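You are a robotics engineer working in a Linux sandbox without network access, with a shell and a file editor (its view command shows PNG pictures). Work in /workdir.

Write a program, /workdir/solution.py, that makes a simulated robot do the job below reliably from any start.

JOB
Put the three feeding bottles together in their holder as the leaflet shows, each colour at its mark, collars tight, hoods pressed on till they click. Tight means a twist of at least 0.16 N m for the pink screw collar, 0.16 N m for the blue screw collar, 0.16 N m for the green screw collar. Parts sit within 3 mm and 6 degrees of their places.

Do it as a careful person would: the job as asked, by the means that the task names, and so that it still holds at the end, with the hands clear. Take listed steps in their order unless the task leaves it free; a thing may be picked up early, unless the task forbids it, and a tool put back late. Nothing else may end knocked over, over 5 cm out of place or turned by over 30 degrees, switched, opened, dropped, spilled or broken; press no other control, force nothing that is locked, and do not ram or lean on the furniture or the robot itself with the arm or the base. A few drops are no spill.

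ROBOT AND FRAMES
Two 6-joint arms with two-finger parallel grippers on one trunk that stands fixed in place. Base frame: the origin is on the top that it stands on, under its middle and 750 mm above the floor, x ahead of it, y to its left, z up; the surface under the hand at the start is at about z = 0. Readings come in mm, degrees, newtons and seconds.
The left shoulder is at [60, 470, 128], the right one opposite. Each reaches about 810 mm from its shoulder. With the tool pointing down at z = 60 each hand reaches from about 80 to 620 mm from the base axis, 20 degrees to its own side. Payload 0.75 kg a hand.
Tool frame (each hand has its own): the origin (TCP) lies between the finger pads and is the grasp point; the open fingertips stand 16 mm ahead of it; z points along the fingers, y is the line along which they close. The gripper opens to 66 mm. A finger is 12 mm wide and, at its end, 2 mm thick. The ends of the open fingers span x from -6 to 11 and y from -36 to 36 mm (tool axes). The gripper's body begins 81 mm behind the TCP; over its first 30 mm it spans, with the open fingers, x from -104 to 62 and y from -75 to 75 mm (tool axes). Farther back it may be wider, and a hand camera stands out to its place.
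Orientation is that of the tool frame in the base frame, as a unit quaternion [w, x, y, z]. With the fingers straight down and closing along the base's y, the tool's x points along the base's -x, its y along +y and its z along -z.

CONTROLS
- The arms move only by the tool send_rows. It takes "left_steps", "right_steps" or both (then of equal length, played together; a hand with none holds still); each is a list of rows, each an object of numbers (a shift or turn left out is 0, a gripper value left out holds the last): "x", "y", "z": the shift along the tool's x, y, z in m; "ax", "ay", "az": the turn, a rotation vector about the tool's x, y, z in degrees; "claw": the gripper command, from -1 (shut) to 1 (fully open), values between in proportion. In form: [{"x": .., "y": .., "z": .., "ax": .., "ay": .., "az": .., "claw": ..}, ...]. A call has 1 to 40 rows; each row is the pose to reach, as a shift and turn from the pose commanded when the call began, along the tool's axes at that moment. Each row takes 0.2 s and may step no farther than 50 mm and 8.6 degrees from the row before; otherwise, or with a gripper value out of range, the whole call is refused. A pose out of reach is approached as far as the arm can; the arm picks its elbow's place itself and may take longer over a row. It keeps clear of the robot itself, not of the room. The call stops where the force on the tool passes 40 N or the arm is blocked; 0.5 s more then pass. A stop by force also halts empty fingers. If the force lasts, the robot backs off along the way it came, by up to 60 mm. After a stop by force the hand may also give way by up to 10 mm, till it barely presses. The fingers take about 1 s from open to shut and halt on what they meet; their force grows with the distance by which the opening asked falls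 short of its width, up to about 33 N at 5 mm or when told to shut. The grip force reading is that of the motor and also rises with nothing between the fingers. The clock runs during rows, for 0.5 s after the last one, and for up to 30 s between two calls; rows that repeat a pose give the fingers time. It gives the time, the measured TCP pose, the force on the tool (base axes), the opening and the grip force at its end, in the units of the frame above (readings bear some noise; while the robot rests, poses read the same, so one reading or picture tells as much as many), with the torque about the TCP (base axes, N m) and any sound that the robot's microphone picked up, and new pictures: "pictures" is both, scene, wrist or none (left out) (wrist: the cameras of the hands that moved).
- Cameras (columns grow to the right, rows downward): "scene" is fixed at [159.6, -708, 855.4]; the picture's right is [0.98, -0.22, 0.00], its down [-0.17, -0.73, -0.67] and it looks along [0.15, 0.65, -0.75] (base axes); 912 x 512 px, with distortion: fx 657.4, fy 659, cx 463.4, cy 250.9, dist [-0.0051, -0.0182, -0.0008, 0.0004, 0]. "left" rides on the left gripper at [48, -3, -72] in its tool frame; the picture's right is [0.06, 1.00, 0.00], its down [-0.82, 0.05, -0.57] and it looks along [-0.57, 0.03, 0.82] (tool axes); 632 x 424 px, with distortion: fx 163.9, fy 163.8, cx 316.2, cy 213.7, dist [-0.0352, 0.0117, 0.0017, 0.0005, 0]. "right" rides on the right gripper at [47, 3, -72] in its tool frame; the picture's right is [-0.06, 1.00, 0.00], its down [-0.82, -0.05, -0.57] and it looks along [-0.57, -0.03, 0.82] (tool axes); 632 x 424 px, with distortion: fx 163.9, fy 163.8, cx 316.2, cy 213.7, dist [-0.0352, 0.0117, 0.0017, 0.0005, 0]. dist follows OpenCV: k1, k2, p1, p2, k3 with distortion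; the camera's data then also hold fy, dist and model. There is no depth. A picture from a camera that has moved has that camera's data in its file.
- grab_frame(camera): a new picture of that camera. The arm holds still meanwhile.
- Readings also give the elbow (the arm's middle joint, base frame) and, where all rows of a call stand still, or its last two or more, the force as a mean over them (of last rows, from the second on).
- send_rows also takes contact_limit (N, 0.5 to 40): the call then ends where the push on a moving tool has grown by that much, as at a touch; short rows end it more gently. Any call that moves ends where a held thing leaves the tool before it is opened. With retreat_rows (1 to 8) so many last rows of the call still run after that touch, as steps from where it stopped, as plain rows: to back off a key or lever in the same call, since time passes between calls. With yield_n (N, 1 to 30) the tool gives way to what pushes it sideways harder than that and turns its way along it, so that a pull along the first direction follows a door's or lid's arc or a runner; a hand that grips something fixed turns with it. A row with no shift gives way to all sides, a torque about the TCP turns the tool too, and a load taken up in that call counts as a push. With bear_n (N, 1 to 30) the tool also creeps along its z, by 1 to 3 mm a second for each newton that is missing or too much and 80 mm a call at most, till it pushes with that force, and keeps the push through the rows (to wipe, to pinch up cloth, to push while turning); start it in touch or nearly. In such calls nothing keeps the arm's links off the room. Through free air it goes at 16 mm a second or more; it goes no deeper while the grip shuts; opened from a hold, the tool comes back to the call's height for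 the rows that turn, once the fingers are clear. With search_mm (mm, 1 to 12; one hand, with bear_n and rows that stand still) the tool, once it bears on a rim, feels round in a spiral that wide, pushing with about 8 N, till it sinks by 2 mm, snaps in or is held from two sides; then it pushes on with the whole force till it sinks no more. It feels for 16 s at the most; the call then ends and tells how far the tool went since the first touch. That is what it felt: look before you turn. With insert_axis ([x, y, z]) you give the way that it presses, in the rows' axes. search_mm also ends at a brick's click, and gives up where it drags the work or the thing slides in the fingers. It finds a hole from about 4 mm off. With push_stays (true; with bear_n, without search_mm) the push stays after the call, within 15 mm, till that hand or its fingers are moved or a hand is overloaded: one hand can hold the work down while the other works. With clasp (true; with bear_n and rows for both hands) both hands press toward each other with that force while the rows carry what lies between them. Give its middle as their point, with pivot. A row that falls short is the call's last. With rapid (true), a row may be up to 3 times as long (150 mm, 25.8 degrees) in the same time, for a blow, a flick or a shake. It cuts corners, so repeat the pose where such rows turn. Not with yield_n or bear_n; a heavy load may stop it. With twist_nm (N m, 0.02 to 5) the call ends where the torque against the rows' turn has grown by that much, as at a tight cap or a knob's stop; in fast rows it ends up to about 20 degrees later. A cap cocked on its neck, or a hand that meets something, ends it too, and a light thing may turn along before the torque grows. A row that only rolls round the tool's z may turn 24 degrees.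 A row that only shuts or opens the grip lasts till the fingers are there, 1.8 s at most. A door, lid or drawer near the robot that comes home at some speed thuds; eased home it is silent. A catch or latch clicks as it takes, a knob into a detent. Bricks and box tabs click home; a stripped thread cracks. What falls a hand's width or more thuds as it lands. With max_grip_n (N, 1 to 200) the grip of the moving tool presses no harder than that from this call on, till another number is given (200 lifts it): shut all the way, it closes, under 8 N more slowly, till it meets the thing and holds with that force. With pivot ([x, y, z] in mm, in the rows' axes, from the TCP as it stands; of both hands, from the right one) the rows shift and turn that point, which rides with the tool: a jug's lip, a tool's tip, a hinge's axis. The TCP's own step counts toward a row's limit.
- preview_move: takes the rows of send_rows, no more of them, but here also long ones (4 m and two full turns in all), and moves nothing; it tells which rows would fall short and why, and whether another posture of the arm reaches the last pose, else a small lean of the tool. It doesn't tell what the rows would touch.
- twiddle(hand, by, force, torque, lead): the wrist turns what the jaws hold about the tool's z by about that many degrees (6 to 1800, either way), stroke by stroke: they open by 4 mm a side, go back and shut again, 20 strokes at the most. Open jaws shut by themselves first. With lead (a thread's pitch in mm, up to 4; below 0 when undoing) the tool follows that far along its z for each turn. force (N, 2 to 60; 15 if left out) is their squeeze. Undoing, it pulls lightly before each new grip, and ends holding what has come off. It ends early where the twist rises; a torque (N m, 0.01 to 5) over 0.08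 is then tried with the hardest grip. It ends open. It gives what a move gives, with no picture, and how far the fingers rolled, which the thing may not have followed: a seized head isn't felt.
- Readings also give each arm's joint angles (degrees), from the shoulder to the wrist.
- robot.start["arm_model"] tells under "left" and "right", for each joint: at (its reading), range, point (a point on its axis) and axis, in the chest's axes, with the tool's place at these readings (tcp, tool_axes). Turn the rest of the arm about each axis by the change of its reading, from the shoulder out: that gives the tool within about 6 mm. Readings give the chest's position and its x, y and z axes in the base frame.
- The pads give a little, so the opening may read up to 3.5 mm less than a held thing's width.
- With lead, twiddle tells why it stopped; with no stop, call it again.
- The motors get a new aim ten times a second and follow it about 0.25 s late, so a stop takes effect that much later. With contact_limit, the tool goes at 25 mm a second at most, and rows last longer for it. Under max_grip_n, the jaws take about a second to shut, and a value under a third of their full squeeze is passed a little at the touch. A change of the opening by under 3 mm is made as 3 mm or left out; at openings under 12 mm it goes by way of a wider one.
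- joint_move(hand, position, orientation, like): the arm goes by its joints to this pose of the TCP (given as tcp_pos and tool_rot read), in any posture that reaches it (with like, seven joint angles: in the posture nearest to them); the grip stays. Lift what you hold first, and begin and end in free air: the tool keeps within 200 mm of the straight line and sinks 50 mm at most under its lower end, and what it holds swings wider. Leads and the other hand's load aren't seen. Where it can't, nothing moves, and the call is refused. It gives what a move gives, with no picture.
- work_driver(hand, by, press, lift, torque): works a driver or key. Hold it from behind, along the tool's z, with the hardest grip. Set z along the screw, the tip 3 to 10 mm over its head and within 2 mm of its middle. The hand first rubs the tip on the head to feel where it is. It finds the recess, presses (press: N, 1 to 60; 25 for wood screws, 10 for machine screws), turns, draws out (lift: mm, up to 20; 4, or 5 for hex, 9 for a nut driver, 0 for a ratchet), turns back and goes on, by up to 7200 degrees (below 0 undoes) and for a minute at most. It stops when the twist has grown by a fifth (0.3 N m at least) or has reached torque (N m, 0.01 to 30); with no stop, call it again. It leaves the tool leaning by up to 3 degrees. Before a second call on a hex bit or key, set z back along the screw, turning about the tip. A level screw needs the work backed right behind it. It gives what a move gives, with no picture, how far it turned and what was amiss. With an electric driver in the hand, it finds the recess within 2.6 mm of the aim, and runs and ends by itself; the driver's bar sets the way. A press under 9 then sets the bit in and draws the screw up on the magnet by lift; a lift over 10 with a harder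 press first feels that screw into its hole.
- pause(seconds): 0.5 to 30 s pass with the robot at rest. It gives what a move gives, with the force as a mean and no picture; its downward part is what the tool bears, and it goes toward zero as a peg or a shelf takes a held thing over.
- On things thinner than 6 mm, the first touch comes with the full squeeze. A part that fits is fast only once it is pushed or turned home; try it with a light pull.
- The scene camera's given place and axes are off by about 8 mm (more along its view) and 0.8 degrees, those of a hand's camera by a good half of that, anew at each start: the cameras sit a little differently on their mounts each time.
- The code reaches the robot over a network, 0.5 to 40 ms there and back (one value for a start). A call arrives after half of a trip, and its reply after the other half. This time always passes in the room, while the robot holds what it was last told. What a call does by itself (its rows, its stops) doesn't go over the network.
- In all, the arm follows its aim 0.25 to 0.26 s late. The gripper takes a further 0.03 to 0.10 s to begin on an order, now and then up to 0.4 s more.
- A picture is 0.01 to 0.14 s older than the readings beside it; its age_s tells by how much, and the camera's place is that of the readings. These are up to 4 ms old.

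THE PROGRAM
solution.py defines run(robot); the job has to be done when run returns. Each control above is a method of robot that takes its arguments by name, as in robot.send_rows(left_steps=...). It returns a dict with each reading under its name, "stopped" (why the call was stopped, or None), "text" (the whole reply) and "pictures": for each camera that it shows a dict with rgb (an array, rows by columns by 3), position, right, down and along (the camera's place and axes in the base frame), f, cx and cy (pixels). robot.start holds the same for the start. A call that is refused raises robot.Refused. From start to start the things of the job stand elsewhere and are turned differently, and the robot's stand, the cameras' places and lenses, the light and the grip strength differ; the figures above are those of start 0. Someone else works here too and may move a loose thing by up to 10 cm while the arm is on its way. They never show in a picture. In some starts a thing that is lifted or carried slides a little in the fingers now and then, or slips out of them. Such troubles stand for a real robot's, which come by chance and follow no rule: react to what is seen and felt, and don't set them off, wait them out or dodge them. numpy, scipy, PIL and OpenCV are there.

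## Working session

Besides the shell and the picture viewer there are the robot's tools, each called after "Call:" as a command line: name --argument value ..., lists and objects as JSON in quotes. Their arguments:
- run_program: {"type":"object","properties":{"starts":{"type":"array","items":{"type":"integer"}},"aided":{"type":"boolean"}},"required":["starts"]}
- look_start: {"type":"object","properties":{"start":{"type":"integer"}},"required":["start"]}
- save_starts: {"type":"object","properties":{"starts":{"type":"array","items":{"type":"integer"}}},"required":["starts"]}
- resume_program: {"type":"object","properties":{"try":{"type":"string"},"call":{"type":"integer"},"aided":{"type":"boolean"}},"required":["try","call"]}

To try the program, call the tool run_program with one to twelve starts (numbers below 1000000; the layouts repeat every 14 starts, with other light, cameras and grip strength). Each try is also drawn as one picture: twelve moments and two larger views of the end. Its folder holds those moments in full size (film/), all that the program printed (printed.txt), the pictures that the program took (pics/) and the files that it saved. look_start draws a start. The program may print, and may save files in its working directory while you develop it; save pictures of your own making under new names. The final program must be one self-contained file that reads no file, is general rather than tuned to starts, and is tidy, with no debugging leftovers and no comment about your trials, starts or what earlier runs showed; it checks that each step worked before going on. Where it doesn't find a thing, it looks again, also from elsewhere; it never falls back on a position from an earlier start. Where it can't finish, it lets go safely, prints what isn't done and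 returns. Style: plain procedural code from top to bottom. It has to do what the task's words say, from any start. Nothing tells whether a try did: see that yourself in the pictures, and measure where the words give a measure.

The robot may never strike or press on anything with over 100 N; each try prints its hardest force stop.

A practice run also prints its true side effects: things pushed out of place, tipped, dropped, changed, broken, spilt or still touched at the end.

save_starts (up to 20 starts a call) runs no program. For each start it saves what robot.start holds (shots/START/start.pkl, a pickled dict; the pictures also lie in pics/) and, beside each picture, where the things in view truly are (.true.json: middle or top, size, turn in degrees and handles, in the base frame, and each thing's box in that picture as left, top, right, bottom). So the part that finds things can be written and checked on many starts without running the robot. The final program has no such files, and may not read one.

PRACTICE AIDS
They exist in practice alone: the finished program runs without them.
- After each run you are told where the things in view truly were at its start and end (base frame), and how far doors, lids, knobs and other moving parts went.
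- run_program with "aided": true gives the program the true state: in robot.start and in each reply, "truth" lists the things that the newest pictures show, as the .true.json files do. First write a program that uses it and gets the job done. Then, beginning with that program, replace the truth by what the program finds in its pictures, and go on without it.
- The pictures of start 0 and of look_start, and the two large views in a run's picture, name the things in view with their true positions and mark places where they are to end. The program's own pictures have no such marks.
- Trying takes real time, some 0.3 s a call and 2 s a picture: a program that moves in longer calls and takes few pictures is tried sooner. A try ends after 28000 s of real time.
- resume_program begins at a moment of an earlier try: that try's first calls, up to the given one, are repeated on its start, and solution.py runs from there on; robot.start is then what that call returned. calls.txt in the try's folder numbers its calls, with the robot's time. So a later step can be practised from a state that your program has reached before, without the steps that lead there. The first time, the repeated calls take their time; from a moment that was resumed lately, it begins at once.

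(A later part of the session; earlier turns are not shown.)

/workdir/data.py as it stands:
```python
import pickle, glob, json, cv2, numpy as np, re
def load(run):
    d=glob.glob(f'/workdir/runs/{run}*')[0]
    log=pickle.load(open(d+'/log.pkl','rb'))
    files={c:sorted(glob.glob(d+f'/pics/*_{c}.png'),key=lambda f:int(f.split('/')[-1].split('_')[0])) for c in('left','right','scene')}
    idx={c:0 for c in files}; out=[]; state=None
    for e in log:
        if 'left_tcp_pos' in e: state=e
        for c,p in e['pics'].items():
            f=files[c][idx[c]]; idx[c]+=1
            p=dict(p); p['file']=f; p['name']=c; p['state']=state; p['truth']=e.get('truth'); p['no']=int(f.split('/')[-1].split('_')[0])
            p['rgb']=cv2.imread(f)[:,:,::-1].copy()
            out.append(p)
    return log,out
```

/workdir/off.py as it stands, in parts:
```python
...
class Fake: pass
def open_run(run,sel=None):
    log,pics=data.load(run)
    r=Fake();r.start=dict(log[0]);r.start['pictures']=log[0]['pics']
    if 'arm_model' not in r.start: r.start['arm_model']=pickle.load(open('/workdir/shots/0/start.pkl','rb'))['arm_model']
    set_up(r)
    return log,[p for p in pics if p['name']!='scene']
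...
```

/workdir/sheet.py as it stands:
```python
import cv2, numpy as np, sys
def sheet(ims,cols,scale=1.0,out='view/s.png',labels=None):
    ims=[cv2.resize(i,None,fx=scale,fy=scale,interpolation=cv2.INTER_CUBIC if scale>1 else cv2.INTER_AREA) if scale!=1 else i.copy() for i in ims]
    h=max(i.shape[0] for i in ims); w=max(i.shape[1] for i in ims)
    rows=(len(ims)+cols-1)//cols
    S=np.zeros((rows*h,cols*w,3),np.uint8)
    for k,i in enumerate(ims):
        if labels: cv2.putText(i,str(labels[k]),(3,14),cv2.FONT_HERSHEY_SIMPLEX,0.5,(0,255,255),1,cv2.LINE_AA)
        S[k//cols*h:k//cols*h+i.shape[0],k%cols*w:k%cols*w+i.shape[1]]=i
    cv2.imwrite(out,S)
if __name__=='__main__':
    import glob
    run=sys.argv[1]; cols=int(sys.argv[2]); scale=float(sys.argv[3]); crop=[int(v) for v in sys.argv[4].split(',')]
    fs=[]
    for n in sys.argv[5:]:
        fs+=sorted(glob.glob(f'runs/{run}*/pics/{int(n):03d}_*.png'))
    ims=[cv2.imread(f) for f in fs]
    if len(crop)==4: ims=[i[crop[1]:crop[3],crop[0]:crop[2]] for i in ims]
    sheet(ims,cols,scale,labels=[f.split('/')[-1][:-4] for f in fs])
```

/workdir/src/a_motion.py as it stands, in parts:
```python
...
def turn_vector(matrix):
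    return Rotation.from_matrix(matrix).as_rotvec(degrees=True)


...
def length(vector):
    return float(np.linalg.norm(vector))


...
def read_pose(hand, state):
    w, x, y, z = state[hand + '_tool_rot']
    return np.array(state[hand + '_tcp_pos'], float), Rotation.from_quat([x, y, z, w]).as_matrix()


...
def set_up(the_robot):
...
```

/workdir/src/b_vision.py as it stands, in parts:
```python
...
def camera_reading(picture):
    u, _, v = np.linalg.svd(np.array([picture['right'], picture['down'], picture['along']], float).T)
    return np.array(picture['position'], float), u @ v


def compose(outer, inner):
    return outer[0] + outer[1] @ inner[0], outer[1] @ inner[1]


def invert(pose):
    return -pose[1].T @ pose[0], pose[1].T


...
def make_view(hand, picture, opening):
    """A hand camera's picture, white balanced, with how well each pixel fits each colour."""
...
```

View /workdir/start0/pics/000_scene.png

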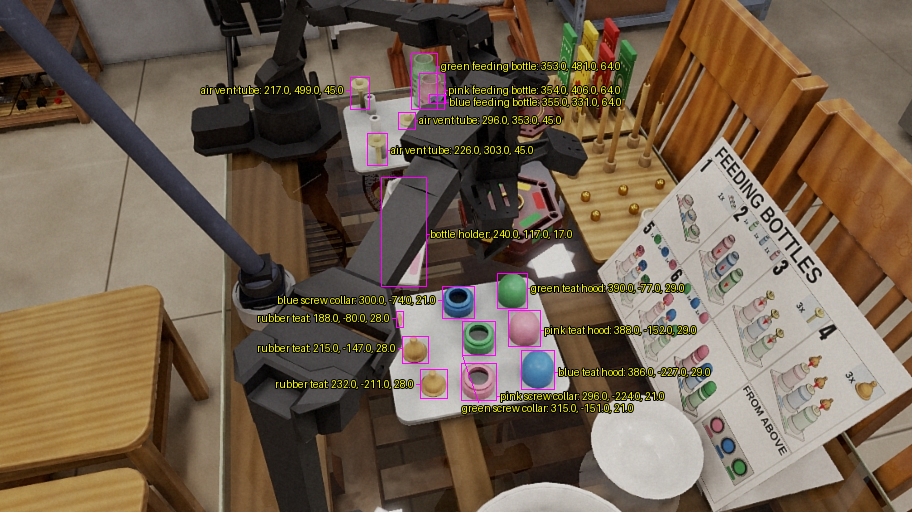

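View /workdir/view/s.png

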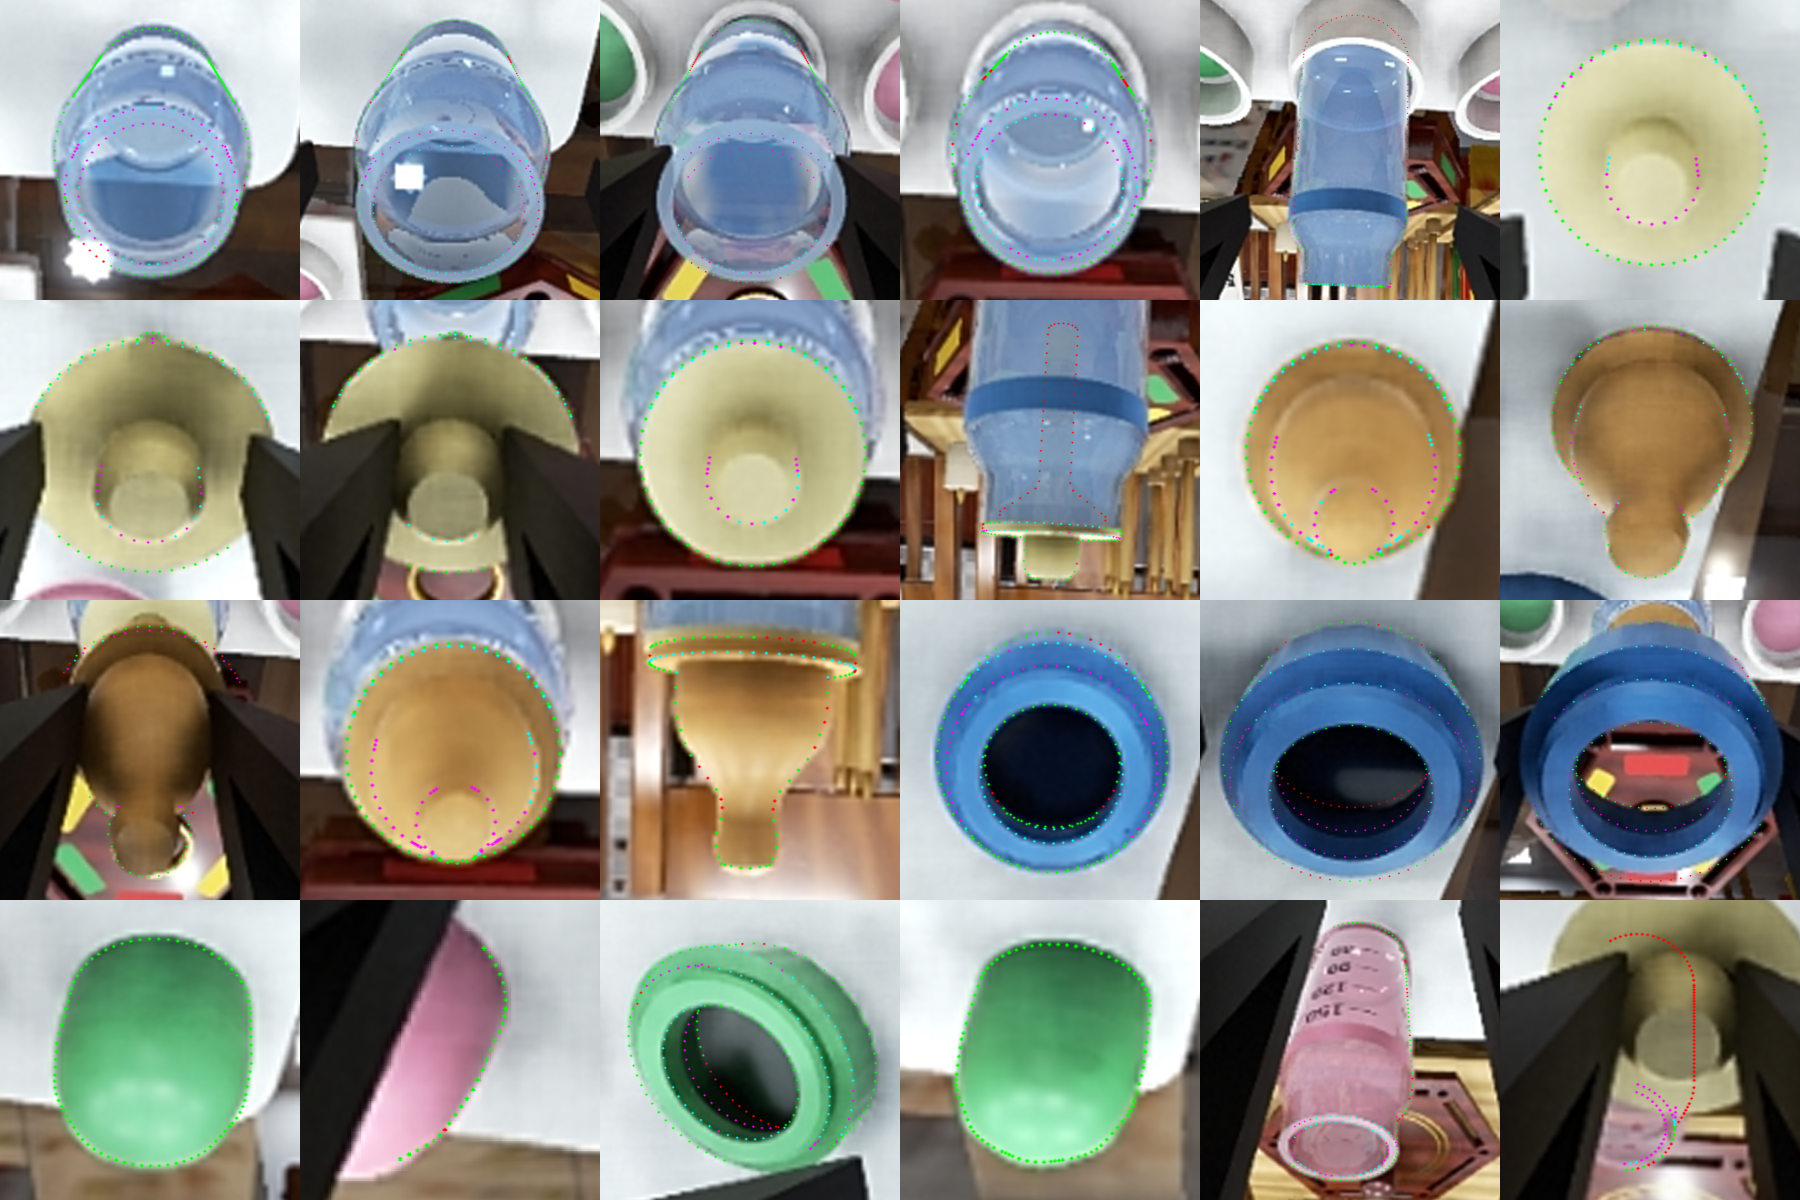

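```bash
cd /workdir; ls runs; ls shots/0 shots/0/pics; cat shots/0/pics/000_scene.true.json | head -c 3000; cat truthtab.py
```

```text
002_start6
003_start6
004_start6
005_start6
006_start6
007_start6
008_start6
009_start6
010_start6
011_start6
shots/0:
pics
start.pkl

shots/0/pics:
000_left.json
000_left.png
000_left.true.json
000_right.json
000_right.png
000_right.true.json
000_scene.json
000_scene.png
000_scene.true.json
{"time_s": 0.0, "things": [{"name": "bottle holder", "centre": [240.0, 117.0, 17.0], "size": [250.0, 94.0, 33.0], "yaw": 71.0, "tilt": 0, "foot_top_z": [0.0, 33.0], "box": [381, 177, 426, 286]}, {"name": "pink feeding bottle", "centre": [354.0, 406.0, 64.0], "size": [52.0, 52.0, 112.0], "yaw": -89.0, "tilt": 0, "foot_top_z": [8.0, 120.0], "box": [419, 73, 444, 109]}, {"name": "air vent tube", "centre": [296.0, 353.0, 45.0], "size": [39.0, 39.0, 74.0], "yaw": 175.0, "tilt": 0, "foot_top_z": [8.0, 82.0], "box": [398, 112, 415, 129]}, {"name": "rubber teat", "centre": [188.0, -80.0, 28.0], "size": [38.0, 38.0, 39.0], "yaw": -19.0, "tilt": 0, "foot_top_z": [8.0, 47.0], "box": [396, 311, 403, 327]}, {"name": "blue feeding bottle", "centre": [355.0, 331.0, 64.0], "size": [52.0, 52.0, 112.0], "yaw": -89.0, "tilt": 0, "foot_top_z": [8.0, 120.0], "box": [429, 94, 445, 103]}, {"name": "air vent tube", "centre": [217.0, 499.0, 45.0], "size": [39.0, 39.0, 74.0], "yaw": -38.0, "tilt": 0, "foot_top_z": [8.0, 82.0], "box": [350, 77, 369, 109]}, {"name": "rubber teat", "centre": [215.0, -147.0, 28.0], "size": [38.0, 38.0, 39.0], "yaw": -91.0, "tilt": 0, "foot_top_z": [8.0, 47.0], "box": [402, 336, 428, 363]}, {"name": "green feeding bottle", "centre": [353.0, 481.0, 64.0], "size": [52.0, 52.0, 112.0], "yaw": -89.0, "tilt": 0, "foot_top_z": [8.0, 120.0], "box": [411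, 53, 437, 109]}, {"name": "air vent tube", "centre": [226.0, 303.0, 45.0], "size": [39.0, 39.0, 74.0], "yaw": 56.0, "tilt": 0, "foot_top_z": [8.0, 82.0], "box": [367, 133, 387, 165]}, {"name": "rubber teat", "centre": [232.0, -211.0, 28.0], "size": [38.0, 38.0, 39.0], "yaw": -179.0, "tilt": 0, "foot_top_z": [8.0, 47.0], "box": [420, 369, 447, 398]}, {"name": "pink screw collar", "centre": [296.0, -224.0, 21.0], "size": [49.0, 49.0, 25.0], "yaw": -91.0, "tilt": 0, "foot_top_z": [8.0, 33.0], "box": [461, 363, 496, 400]}, {"name": "pink teat hood", "centre": [388.0, -152.0, 29.0], "size": [48.0, 48.0, 42.0], "yaw": -91.0, "tilt": 0, "foot_top_z": [8.0, 51.0], "box": [508, 310, 540, 346]}, {"name": "blue screw collar", "centre": [300.0, -74.0, 21.0], "size": [49.0, 49.0, 25.0], "yaw": -91.0, "tilt": 0, "foot_top_z": [8.0, 33.0], "box": [442, 286, 474, 318]}, {"name": "blue teat hood", "centre": [386.0, -227.0, 29.0], "size": [48.0, 48.0, 42.0], "yaw": -91.0, "tilt": 0, "foot_top_z": [8.0, 51.0], "box": [521, 350, 554, 389]}, {"name": "green screw collar", "centre": [315.0, -151.0, 21.0], "size": [49.0, 49.0, 25.0], "yaw": -2.0, "tilt": 0, "foot_top_z": [8.0, 33.0], "box": [462, 321, 495, 355]}, {"name": "green teat hood", "centre": [390.0, -77.0, 29.0], "size": [48.0, 48.0, 42.0], "yaw": -91.0, "tilt": 0, "foot_top_z": [8.0, 51.0], "box": [497, 273, 527, 308]}]}import json, sys, pickle
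import numpy as np
def things(i):
    out={}
    for c in ['scene','left','right']:
        for t in json.load(open(f'shots/{i}/pics/000_{c}.true.json'))['things']:
            out[(t['name'],tuple(t['centre']))]=t
    return sorted(out.values(),key=lambda t:(t['name'].split()[-1],t['name']))
if __name__=='__main__':
  for i in map(int,sys.argv[1:]):
    s=pickle.load(open(f'shots/{i}/start.pkl','rb'))
    print('---',i,'L',s['left_tcp_pos'],'R',s['right_tcp_pos'],'cam',s['pictures']['scene']['position'],'sh',s['arm_model']['left']['point'][1],s['arm_model']['right']['point'][1],s['chest position'])
    line=''
    last=None
    for t in things(i):
        k=t['name'].split()[-1]
        if k!=last and line: print(line); line=''
        if k!=last: line=k+': '
        last=k
        line+='%s %s y%d t%d | '%(t['name'][0] if k in('bottle','collar','hood') else '',[int(v) for v in t['centre']],t['yaw'],t['tilt'])
    print(line)
```

```bash
cd /workdir; python3 truthtab.py 0 1 2 3 4 5 6 7 8 9 10 11 12 13 | sed 's/ y-\?[0-9]* t0//g' | cut -c1-260
```

```text
--- 0 L [346.5, 60.1, 214.2] R [308.1, -173.1, 278.4] cam [ 159.6 -708.   855.4] sh [60.0, 470.0, 0.0] [60.0, -470.0, 0.0] [-0.0, -0.0, 128.0]
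bottle: b [355, 331, 64] | g [353, 481, 64] | p [354, 406, 64] | 
collar: b [300, -74, 21] | g [315, -151, 21] | p [296, -224, 21] | 
holder:  [240, 117, 17] | 
hood: b [386, -227, 29] | g [390, -77, 29] | p [388, -152, 29] | 
teat:  [188, -80, 28] |  [215, -147, 28] |  [232, -211, 28] | 
tube:  [296, 353, 45] |  [217, 499, 45] |  [226, 303, 45] | 
--- 1 L [320.3, 147.6, 235.1] R [322.0, -143.6, 214.4] cam [-406.6 -542.  1195.2] sh [60.0, 470.0, 0.0] [60.0, -470.0, 0.0] [-0.1, 0.1, 128.0]
bottle: b [370, 370, 64] | g [403, 540, 64] | p [370, 445, 64] | 
collar: b [298, -29, 21] | g [302, -103, 21] | p [307, -178, 21] | 
holder:  [238, 179, 17] | 
hood: b [397, -173, 29] | g [388, -23, 29] | p [392, -98, 29] | 
teat:  [193, -53, 28] |  [220, -108, 28] |  [222, -165, 28] | 
tube:  [249, 461, 45] |  [193, 401, 45] |  [285, 354, 45] | 
--- 2 L [316.6, 155.9, 253.6] R [331.4, -121.0, 214.7] cam [ -50.7 -402.5 1006.4] sh [60.0, 470.0, 0.0] [60.0, -470.0, 0.0] [0.1, 0.1, 128.1]
bottle: b [361, 377, 64] | g [364, 526, 64] | p [362, 451, 64] | 
collar: b [315, -20, 21] | g [315, -95, 21] | p [315, -170, 21] | 
holder:  [256, 164, 17] | 
hood: b [405, -170, 29] | g [405, -20, 29] | p [405, -95, 29] | 
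teat:  [231, -7, 28] |  [208, -85, 28] |  [206, -220, 25] y-67 t18 | 
tube:  [265, 412, 45] |  [189, 410, 45] |  [239, 309, 19] y100 t66 | 
--- 3 L [311.8, 166.3, 288.3] R [317.5, -153.6, 214.8] cam [ -83.5 -504.6  916.7] sh [60.0, 470.0, 0.0] [60.0, -470.0, 0.0] [0.1, 0.0, 128.1]
bottle: b [370, 370, 64] | g [370, 520, 64] | p [370, 445, 64] | 
collar: b [315, -20, 21] | g [315, -95, 21] | p [303, -185, 21] | 
holder:  [242, 186, 17] | 
hood: b [405, -170, 29] | g [405, -20, 29] | p [405, -95, 29] | 
teat:  [232, -20, 28] |  [226, -78, 28] |  [214, -203, 28] | 
tube:  [309, 429, 45] |  [307, 494, 45] |  [211, 493, 20] y89 t73 | 
--- 4 L [304.4, 179.3, 241.4] R [340.2, -93.0, 213.7] cam [-167.6 -510.8  859.2] sh [60.0, 470.0, 0.0] [60.0, -470.0, 0.0] [-0.0, -0.0, 127.8]
bottle: b [370, 370, 64] | g [400, 547, 64] | p [370, 445, 64] | 
collar: b [315, -20, 21] | g [315, -95, 21] | p [315, -170, 21] | 
holder:  [227, 168, 17] | 
hood: b [405, -170, 29] | g [405, -20, 29] | p [405, -95, 29] | 
teat:  [253, -34, 28] |  [182, -36, 26] y72 t24 |  [240, -120, 28] | 
tube:  [208, 533, 45] |  [205, 405, 45] |  [279, 529, 45] | 
--- 5 L [371.0, 190.5, 215.6] R [331.5, -120.3, 215.3] cam [-770.6 1064.5 1217.7] sh [60.0, 470.0, 0.0] [60.0, -470.0, 0.0] [0.1, 0.2, 127.9]
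bottle: b [370, 370, 64] | g [370, 520, 64] | p [370, 445, 64] | 
collar: b [302, -11, 21] | g [326, -89, 21] | p [315, -170, 21] | 
holder:  [215, 156, 17] | 
hood: b [405, -170, 29] | g [405, -20, 29] | p [405, -95, 29] | 
teat:  [216, -23, 28] |  [232, -95, 28] |  [224, -205, 28] | 
tube:  [203, 511, 45] |  [250, 445, 45] |  [234, 374, 45] | 
--- 6 L [329.9, 124.1, 214.2] R [394.9, -470.5, 208.8] cam [-184.8 -393.   955. ] sh [60.0, 470.0, 0.0] [60.0, -470.0, 0.0] [0.0, -0.1, 127.8]
bottle: b [370, 370, 64] | g [372, 535, 64] | p [370, 445, 64] | 
collar: b [309, -41, 21] | g [299, -116, 21] | p [289, -190, 21] | 
holder:  [268, 167, 17] | 
hood: b [378, -202, 29] | g [398, -53, 29] | p [388, -128, 29] | 
teat:  [242, -13, 28] |  [217, -105, 28] |  [188, -162, 28] | 
tube:  [213, 444, 45] |  [279, 459, 45] |  [181, 539, 37] | 
--- 7 L [326.0, 134.0, 215.4] R [313.6, -162.2, 258.9] cam [ -456.8 -1263.1  1068.8] sh [60.0, 470.0, 0.0] [60.0, -470.0, 0.0] [0.0, 0.2, 127.9]
bottle: b [370, 370, 64] | g [405, 516, 64] | p [370, 445, 64] | 
collar: b [283, -28, 21] | g [302, -127, 21] | p [285, -192, 21] | 
holder:  [212, 190, 17] | 
hood: b [394, -199, 29] | g [390, -49, 29] | p [392, -124, 29] | 
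teat:  [208, -30, 28] |  [202, -105, 28] |  [180, -195, 28] | 
tube:  [282, 540, 45] |  [203, 453, 18] y64 t70 |  [228, 359, 45] | 
--- 8 L [316.5, 155.2, 240.7] R [327.2, -130.0, 214.3] cam [-102.8 -377.5  997.6] sh [60.0, 470.0, 0.0] [60.0, -470.0, 0.0] [0.1, -0.2, 128.0]
bottle: b [358, 367, 64] | g [376, 535, 64] | p [359, 442, 64] | 
collar: b [315, -20, 21] | g [336, -111, 21] | p [302, -187, 21] | 
holder:  [259, 171, 17] | 
hood: b [405, -170, 29] | g [405, -20, 29] | p [405, -95, 29] | 
teat:  [246, 2, 28] |  [177, -29, 24] y138 t17 |  [218, -147, 28] | 
tube:  [262, 515, 45] |  [239, 444, 45] |  [291, 347, 45] | 
--- 9 L [330.8, 121.7, 214.6] R [320.4, -148.5, 270.0] cam [ -530.  -1239.1  1043. ] sh [60.0, 470.0, 0.0] [60.0, -470.0, 0.0] [-0.2, -0.0, 127.9]
bottle: b [370, 370, 64] | g [372, 550, 64] | p [370, 445, 64] | 
collar: b [315, -20, 21] | g [315, -95, 21] | p [335, -199, 21] | 
holder:  [261, 166, 17] | 
hood: b [405, -170, 29] | g [405, -20, 29] | p [405, -95, 29] | 
teat:  [176, -36, 24] y-25 t17 |  [251, -106, 28] |  [232, -170, 28] | 
tube:  [288, 491, 45] |  [181, 372, 37] |  [305, 418, 45] | 
--- 10 L [325.0, 137.3, 261.2] R [329.8, -125.3, 241.4] cam [-235.7 -381.7  949.3] sh [60.0, 470.0, 0.0] [60.0, -470.0, 0.0] [0.0, 0.1, 128.0]
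bottle: b [361, 387, 64] | g [346, 536, 64] | p [354, 461, 64] | 
collar: b [335, -2, 21] | g [315, -95, 21] | p [303, -200, 21] | 
holder:  [273, 172, 17] | 
hood: b [405, -170, 29] | g [405, -20, 29] | p [405, -95, 29] | 
teat:  [237, -38, 28] |  [237, -128, 28] |  [179, -213, 24] y109 t15 | 
tube:  [253, 558, 45] |  [195, 448, 45] |  [268, 409, 45] | 
--- 11 L [324.2, 138.9, 214.4] R [315.9, -157.6, 273.0] cam [-274.8 -966.8  823. ] sh [60.0, 470.0, 0.0] [60.0, -470.0, 0.0] [-0.1, -0.1, 128.0]
bottle: b [370, 370, 64] | g [370, 520, 64] | p [338, 448, 64] | 
collar: b [298, -44, 21] | g [293, -119, 21] | p [306, -191, 21] | 
holder:  [239, 192, 17] | 
hood: b [378, -200, 29] | g [388, -50, 29] | p [383, -125, 29] | 
teat:  [232, -17, 28] |  [187, -106, 28] |  [224, -169, 28] | 
tube:  [207, 464, 19] y166 t72 |  [248, 488, 45] |  [156, 350, 13] y59 t76 | 
--- 12 L [328.1, 129.3, 214.4] R [335.6, -105.9, 214.3] cam [ 173.4 -663.   841.7] sh [60.0, 470.0, 0.0] [60.0, -470.0, 0.0] [0.0, -0.1, 128.1]
bottle: b [351, 376, 64] | g [368, 555, 64] | p [354, 451, 64] | 
collar: b [315, -20, 21] | g [315, -95, 21] | p [315, -170, 21] | 
holder:  [270, 175, 17] | 
hood: b [405, -170, 29] | g [405, -20, 29] | p [405, -95, 29] | 
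teat:  [209, 10, 28] |  [240, -67, 28] |  [254, -202, 28] | 
tube:  [242, 549, 45] |  [252, 473, 45] |  [191, 356, 45] | 
--- 13 L [337.8, 100.7, 214.7] R [395.8, -470.8, 208.2] cam [  74.5 -547.1  944.8] sh [60.0, 470.0, 0.0] [60.0, -470.0, 0.0] [0.2, 0.0, 128.1]
bottle: b [370, 370, 64] | g [331, 549, 64] | p [370, 445, 64] | 
collar: b [315, -20, 21] | g [315, -95, 21] | p [298, -182, 21] | 
holder:  [276, 178, 17] | 
hood: b [405, -170, 29] | g [405, -20, 29] | p [405, -95, 29] | 
teat:  [232, -20, 28] |  [240, -111, 28] |  [215, -218, 25] y81 t20 | 
tube:  [289, 343, 45] |  [227, 342, 45] |  [192, 435, 45] | 
```

```bash
cd /workdir; cat >> off.py <<'EOF'
def shot_view(i,hand):
    s=pickle.load(open(f'/workdir/shots/{i}/start.pkl','rb'));r=Fake();r.start=s;set_up(r)
    v=make_view(hand,s['pictures'][hand],s[hand+'_grip_width']);v['rgb']=s['pictures'][hand]['rgb'];v['no']=i;return v
EOF
cat > t2.py <<'EOF'
exec(open('/workdir/off.py').read())
ims=[]
for i in (0,2,4,8,10,12):
    v=shot_view(i,'right')
    ims.append(v['rgb'][:260,60:560,::-1].copy())
    m=v['maps'];o=np.dstack([m['blue'],np.maximum(m['green'],m['cream']),np.maximum(m['pink'],m['cream'])])+m['amber'][...,None]*[0,.5,1]
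    ims.append((np.clip(o,0,1)*255).astype(np.uint8)[:260,60:560])
sheet(ims,4)
EOF
python3 t2.py
```

```text
(no output)
```

View /workdir/view/s.png

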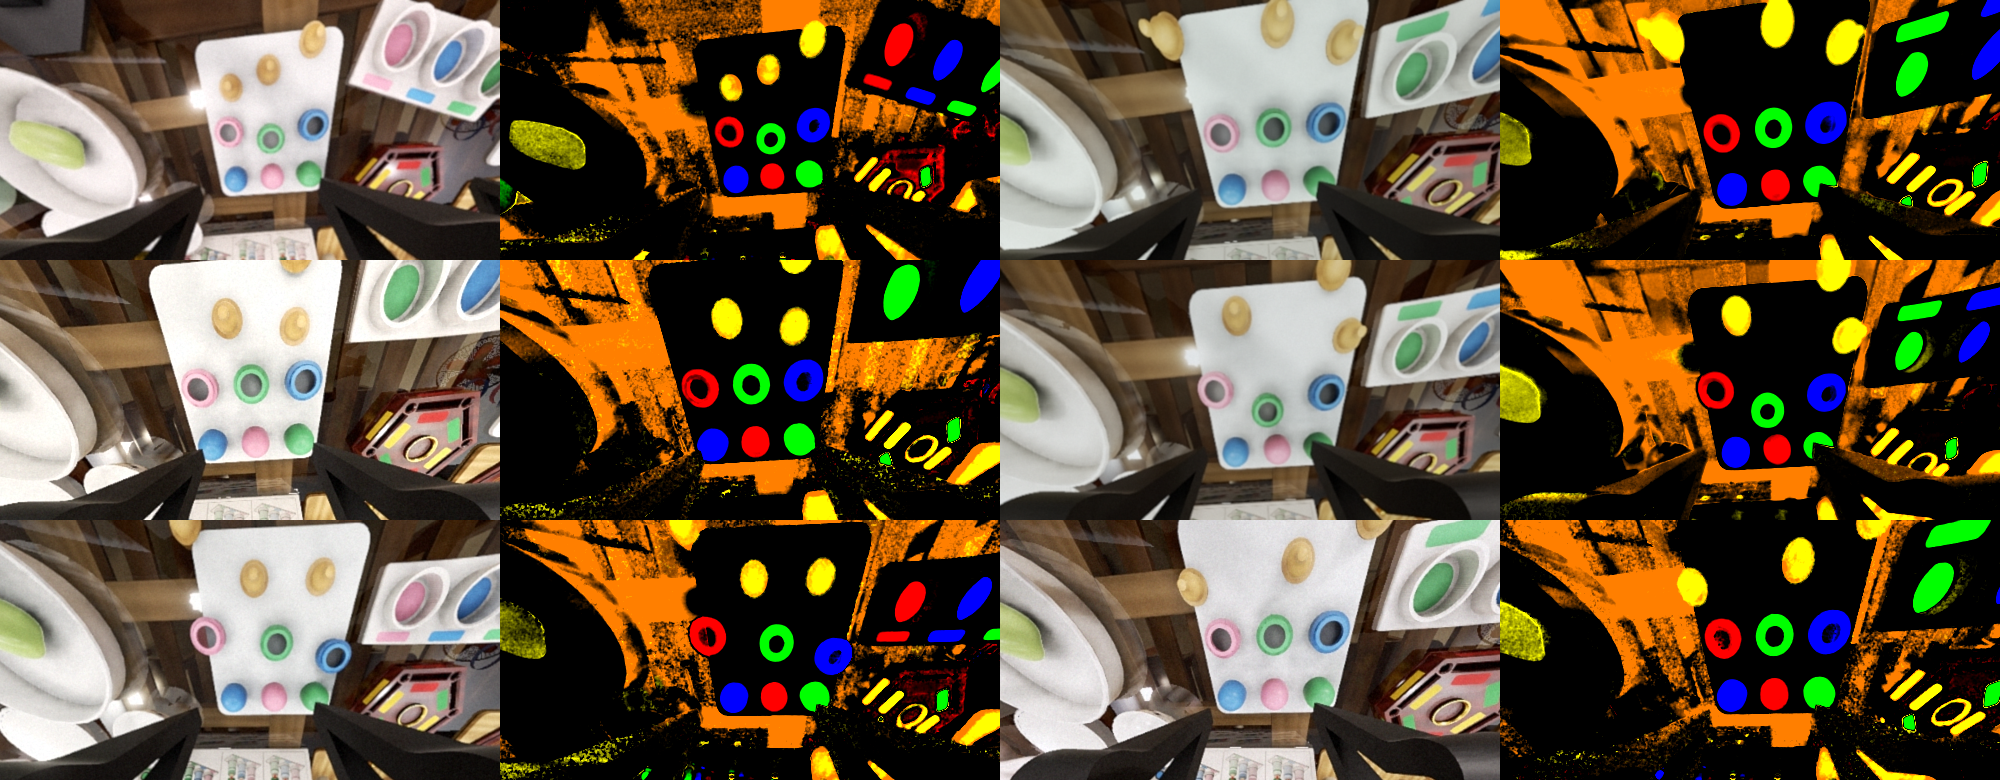

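```bash
cd /workdir; cat > t2.py <<'EOF'
exec(open('/workdir/off.py').read())
import json
for i in range(14):
  out=''
  for hand in HANDS:
    v=shot_view(i,hand);hsv=cv2.cvtColor(v['image'],cv2.COLOR_RGB2HSV)
    T=json.load(open(f'shots/{i}/pics/000_{hand}.true.json'))['things']
    allm=np.zeros(hsv.shape[:2],bool)
    for name in('rubber','tube'):
        px=[]
        for t in T:
            if name in t['name']:
                l,tp,r,b=t['box'];w,h=r-l,b-tp;allm[tp:b,l:r]=1
                q=hsv[tp+h//4:b-h//4,l+w//4:r-w//4].reshape(-1,3);px.append(q[(q[:,1]>.12)&(q[:,0]>20)&(q[:,0]<90)&(q[:,2]>.45)])
        if px and len(np.vstack(px))>20:
            p=np.percentile(np.vstack(px),[10,50,90],axis=0);out+=' %s h%s s%s v%s'%(name[0],p[:,0].round(0),p[:,1],p[:,2])
    if hand=='right':
        w=hsv[:150][(v['maps']['amber'][:150]>.5)&~allm[:150]];p=np.percentile(w,[50,90,98],axis=0);out+=' wood h%s s%s v%s'%(p[:,0].round(0),p[:,1],p[:,2])
        out+=' white %.2f'%np.median(v['value'][:200][v['maps']['white'][:200]>.9])
  print(i,out)
EOF
python3 t2.py
```

```text
Traceback (most recent call last):
  File "/workdir/t2.py", line 13, in <module>
    l,tp,r,b=t['box'];w,h=r-l,b-tp;allm[tp:b,l:r]=1
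             ~^^^^^^^
KeyError: 'box'
```

```bash
cd /workdir; sed -i "s/if name in t\['name'\]:/if name in t['name'] and 'box' in t:/" t2.py; python3 t2.py
```

```text
0  t h[46. 49. 51.] s[0.22 0.3  0.44] v[0.6  0.69 0.79] r h[36. 40. 42.] s[0.38 0.44 0.5 ] v[0.76 0.85 0.9 ] wood h[28. 33. 41.] s[0.49 0.68 0.83] v[0.3  0.53 0.64] white 0.88
1  r h[37. 41. 42.] s[0.37 0.48 0.56] v[0.68 0.78 0.82] t h[47. 49. 52.] s[0.18 0.27 0.43] v[0.66 0.82 0.92] r h[38. 41. 42.] s[0.35 0.45 0.5 ] v[0.8  0.88 0.95] wood h[31. 34. 42.] s[0.49 0.66 0.83] v[0.33 0.61 0.83] white 0.96
2  r h[38. 41. 42.] s[0.3  0.43 0.54] v[0.75 0.85 0.92] t h[49. 50. 51.] s[0.19 0.25 0.36] v[0.72 0.85 0.91] r h[40. 42. 42.] s[0.36 0.4  0.48] v[0.73 0.79 0.83] wood h[32. 34. 41.] s[0.49 0.66 0.83] v[0.29 0.54 0.77] white 0.79
3  r h[39. 41. 42.] s[0.35 0.41 0.47] v[0.8  0.86 0.9 ] t h[47. 50. 51.] s[0.15 0.22 0.34] v[0.72 0.88 0.97] r h[38. 40. 42.] s[0.37 0.45 0.51] v[0.72 0.78 0.84] wood h[29. 32. 34.] s[0.56 0.71 0.87] v[0.29 0.52 0.58] white 0.82
4  r h[39. 41. 42.] s[0.4  0.45 0.52] v[0.7  0.77 0.8 ] t h[32. 49. 51.] s[0.18 0.33 0.43] v[0.47 0.66 0.82] r h[40. 41. 43.] s[0.36 0.43 0.46] v[0.85 0.89 0.94] wood h[31. 35. 38.] s[0.47 0.66 0.85] v[0.33 0.58 0.64] white 0.94
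5  r h[40. 42. 43.] s[0.4  0.45 0.5 ] v[0.85 0.92 0.97] wood h[32. 34. 43.] s[0.48 0.64 0.84] v[0.32 0.53 0.63] white 0.95
6  r h[36. 39. 40.] s[0.39 0.49 0.53] v[0.75 0.85 0.89] t h[48. 49. 50.] s[0.2  0.28 0.42] v[0.58 0.74 0.94] wood h[31. 43. 46.] s[0.37 0.49 0.54] v[0.26 0.55 0.59] white 0.87
7  t h[37. 49. 50.] s[0.23 0.31 0.42] v[0.52 0.75 0.85] r h[39. 41. 42.] s[0.42 0.47 0.53] v[0.7  0.76 0.81] wood h[30. 34. 41.] s[0.53 0.7  0.84] v[0.25 0.42 0.53] white 0.79
8  r h[40. 41. 42.] s[0.36 0.45 0.52] v[0.8  0.85 0.88] t h[41. 50. 51.] s[0.16 0.24 0.4 ] v[0.64 0.88 0.96] r h[39. 41. 42.] s[0.41 0.47 0.51] v[0.7  0.75 0.78] wood h[31. 34. 40.] s[0.54 0.7  0.89] v[0.26 0.51 0.73] white 0.78
9  r h[36. 40. 41.] s[0.44 0.51 0.57] v[0.63 0.71 0.78] t h[46. 49. 50.] s[0.2  0.34 0.44] v[0.52 0.68 0.85] r h[37. 40. 42.] s[0.42 0.49 0.55] v[0.76 0.84 0.91] wood h[30. 35. 41.] s[0.49 0.64 0.83] v[0.28 0.55 0.82] white 0.90
10  r h[38. 40. 42.] s[0.36 0.47 0.52] v[0.68 0.75 0.82] t h[40. 50. 51.] s[0.18 0.26 0.34] v[0.51 0.73 0.85] r h[38. 41. 42.] s[0.39 0.44 0.49] v[0.77 0.83 0.88] wood h[30. 34. 38.] s[0.47 0.68 0.86] v[0.28 0.52 0.73] white 0.87
11  r h[35. 39. 42.] s[0.36 0.52 0.6 ] v[0.66 0.74 0.84] t h[45. 47. 51.] s[0.18 0.36 0.47] v[0.47 0.59 0.71] r h[41. 42. 43.] s[0.37 0.4  0.45] v[0.74 0.78 0.82] wood h[29. 34. 37.] s[0.53 0.68 0.84] v[0.28 0.45 0.59] white 0.79
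12  r h[37. 41. 42.] s[0.37 0.44 0.54] v[0.72 0.82 0.88] t h[45. 46. 48.] s[0.19 0.4  0.44] v[0.47 0.56 0.68] r h[39. 41. 43.] s[0.37 0.45 0.5 ] v[0.74 0.82 0.87] wood h[30. 33. 38.] s[0.5  0.7  0.78] v[0.33 0.54 0.75] white 0.85
13  r h[37. 39. 40.] s[0.37 0.46 0.51] v[0.83 0.91 0.96] t h[46. 48. 50.] s[0.2  0.27 0.4 ] v[0.73 0.88 0.97] wood h[32. 41. 44.] s[0.47 0.54 0.58] v[0.35 0.53 0.56] white 0.90
```

```bash
cd /workdir; cat > t2.py <<'EOF'
exec(open('/workdir/off.py').read())
for run in('004','007'):
  log,pics=open_run(run)
  out=[]
  for a,b in zip(log,log[1:]):
    if b['kind']=='grab_frame' and a['kind']=='send_rows':
        for h,p in b['pics'].items():
            if h=='scene':continue
            t=compose(camera_reading(p),invert(arms[h]['read_mount']));r=read_pose(h,a)
            out.append((length(t[0]-r[0]),length(turn_vector(t[1]@r[1].T)),p.get('age_s'),len(a['args'].get(h+'_steps',[]))))
  print(np.array(out).T)
print([k for k in log[6]],log[6]['text'])
print([e['text'] for e in log if e['kind']=='grab_frame'][0])
EOF
python3 t2.py
```

```text
[]
[[ 0.52  0.93  0.41  0.76  0.38  0.09  0.28  0.31  0.59  0.17  0.21  0.15  0.4   0.23  0.49  0.22  0.34  0.21  0.28  0.29  0.09  0.36  0.26  0.2   0.35  0.18  0.61  0.28  0.13  0.32  0.24  0.36
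   0.49  0.63]
 [ 0.16  0.19  0.17  0.21  0.19  0.1   0.17  0.15  0.21  0.12  0.12  0.05  0.14  0.12  0.06  0.14  0.07  0.23  0.1   0.09  0.18  0.08  0.17  0.09  0.07  0.12  0.19  0.21  0.15  0.17  0.11  0.13
   0.11  0.17]
 [ 0.04  0.04  0.01  0.03  0.04  0.02  0.02  0.04  0.03  0.02  0.03  0.02  0.04  0.02  0.02  0.02  0.02  0.04  0.02  0.04  0.04  0.02  0.02  0.03  0.04  0.03  0.04  0.03  0.04  0.04  0.04  0.03
   0.03  0.04]
 [ 1.    1.    1.    1.    1.    1.   10.    7.    9.    1.    7.    1.    1.    1.    1.    7.    1.    9.    1.    1.    1.    1.    1.    1.    7.    1.    9.    1.    1.    1.    4.    1.
   1.   12.  ]]
['stopped', 'text', 'time', 'left_tcp_pos', 'left_tool_rot', 'left_force', 'left_moment', 'left_grip_width', 'left_gripper_force', 'left_joint angles', 'left_elbow', 'right_tcp_pos', 'right_tool_rot', 'right_force', 'right_moment', 'right_grip_width', 'right_gripper_force', 'right_joint angles', 'right_elbow', "left joints allow a turn about the tool's z of", 'chest position', 'chest axes', 'truth', 'pics', 'kind', 'n', 'args'] time: 8.1
left_tcp_pos: [371.8, 371.2, 125.0]
left_tool_rot: [-0.009, 0.709, 0.705, 0.012]
left_force: [1.2, -0.6, 3.0]
left_moment: [0.03, 0.17, 0.04]
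left_grip_width: 65.9
left_gripper_force: 0.1
left_joint angles: [18.6, -2.3, 0.0, 112.9, -1.8, 69.8, -71.0]
left_elbow: [105.0, 455.2, 430.0]
right_tcp_pos: [394.9, -470.5, 208.7]
right_tool_rot: [-0.007, 0.0, 1.0, 0.001]
right_force: [0.9, 0.3, 1.3]
right_moment: [-0.05, 0.08, 0.01]
right_grip_width: 65.9
right_gripper_force: 0.1
right_joint angles: [-0.2, -3.9, 0.0, 98.3, 0.1, 86.4, -0.2]
right_elbow: [99.0, -470.0, 431.1]
left joints allow a turn about the tool's z of: [100.0, -240.0]
chest position: [0.0, -0.1, 127.8]
chest axes: [[1.0, 0.0, 0.0], [0.0, 1.0, 0.0], [0.0, 0.0, 1.0]]
taken
```

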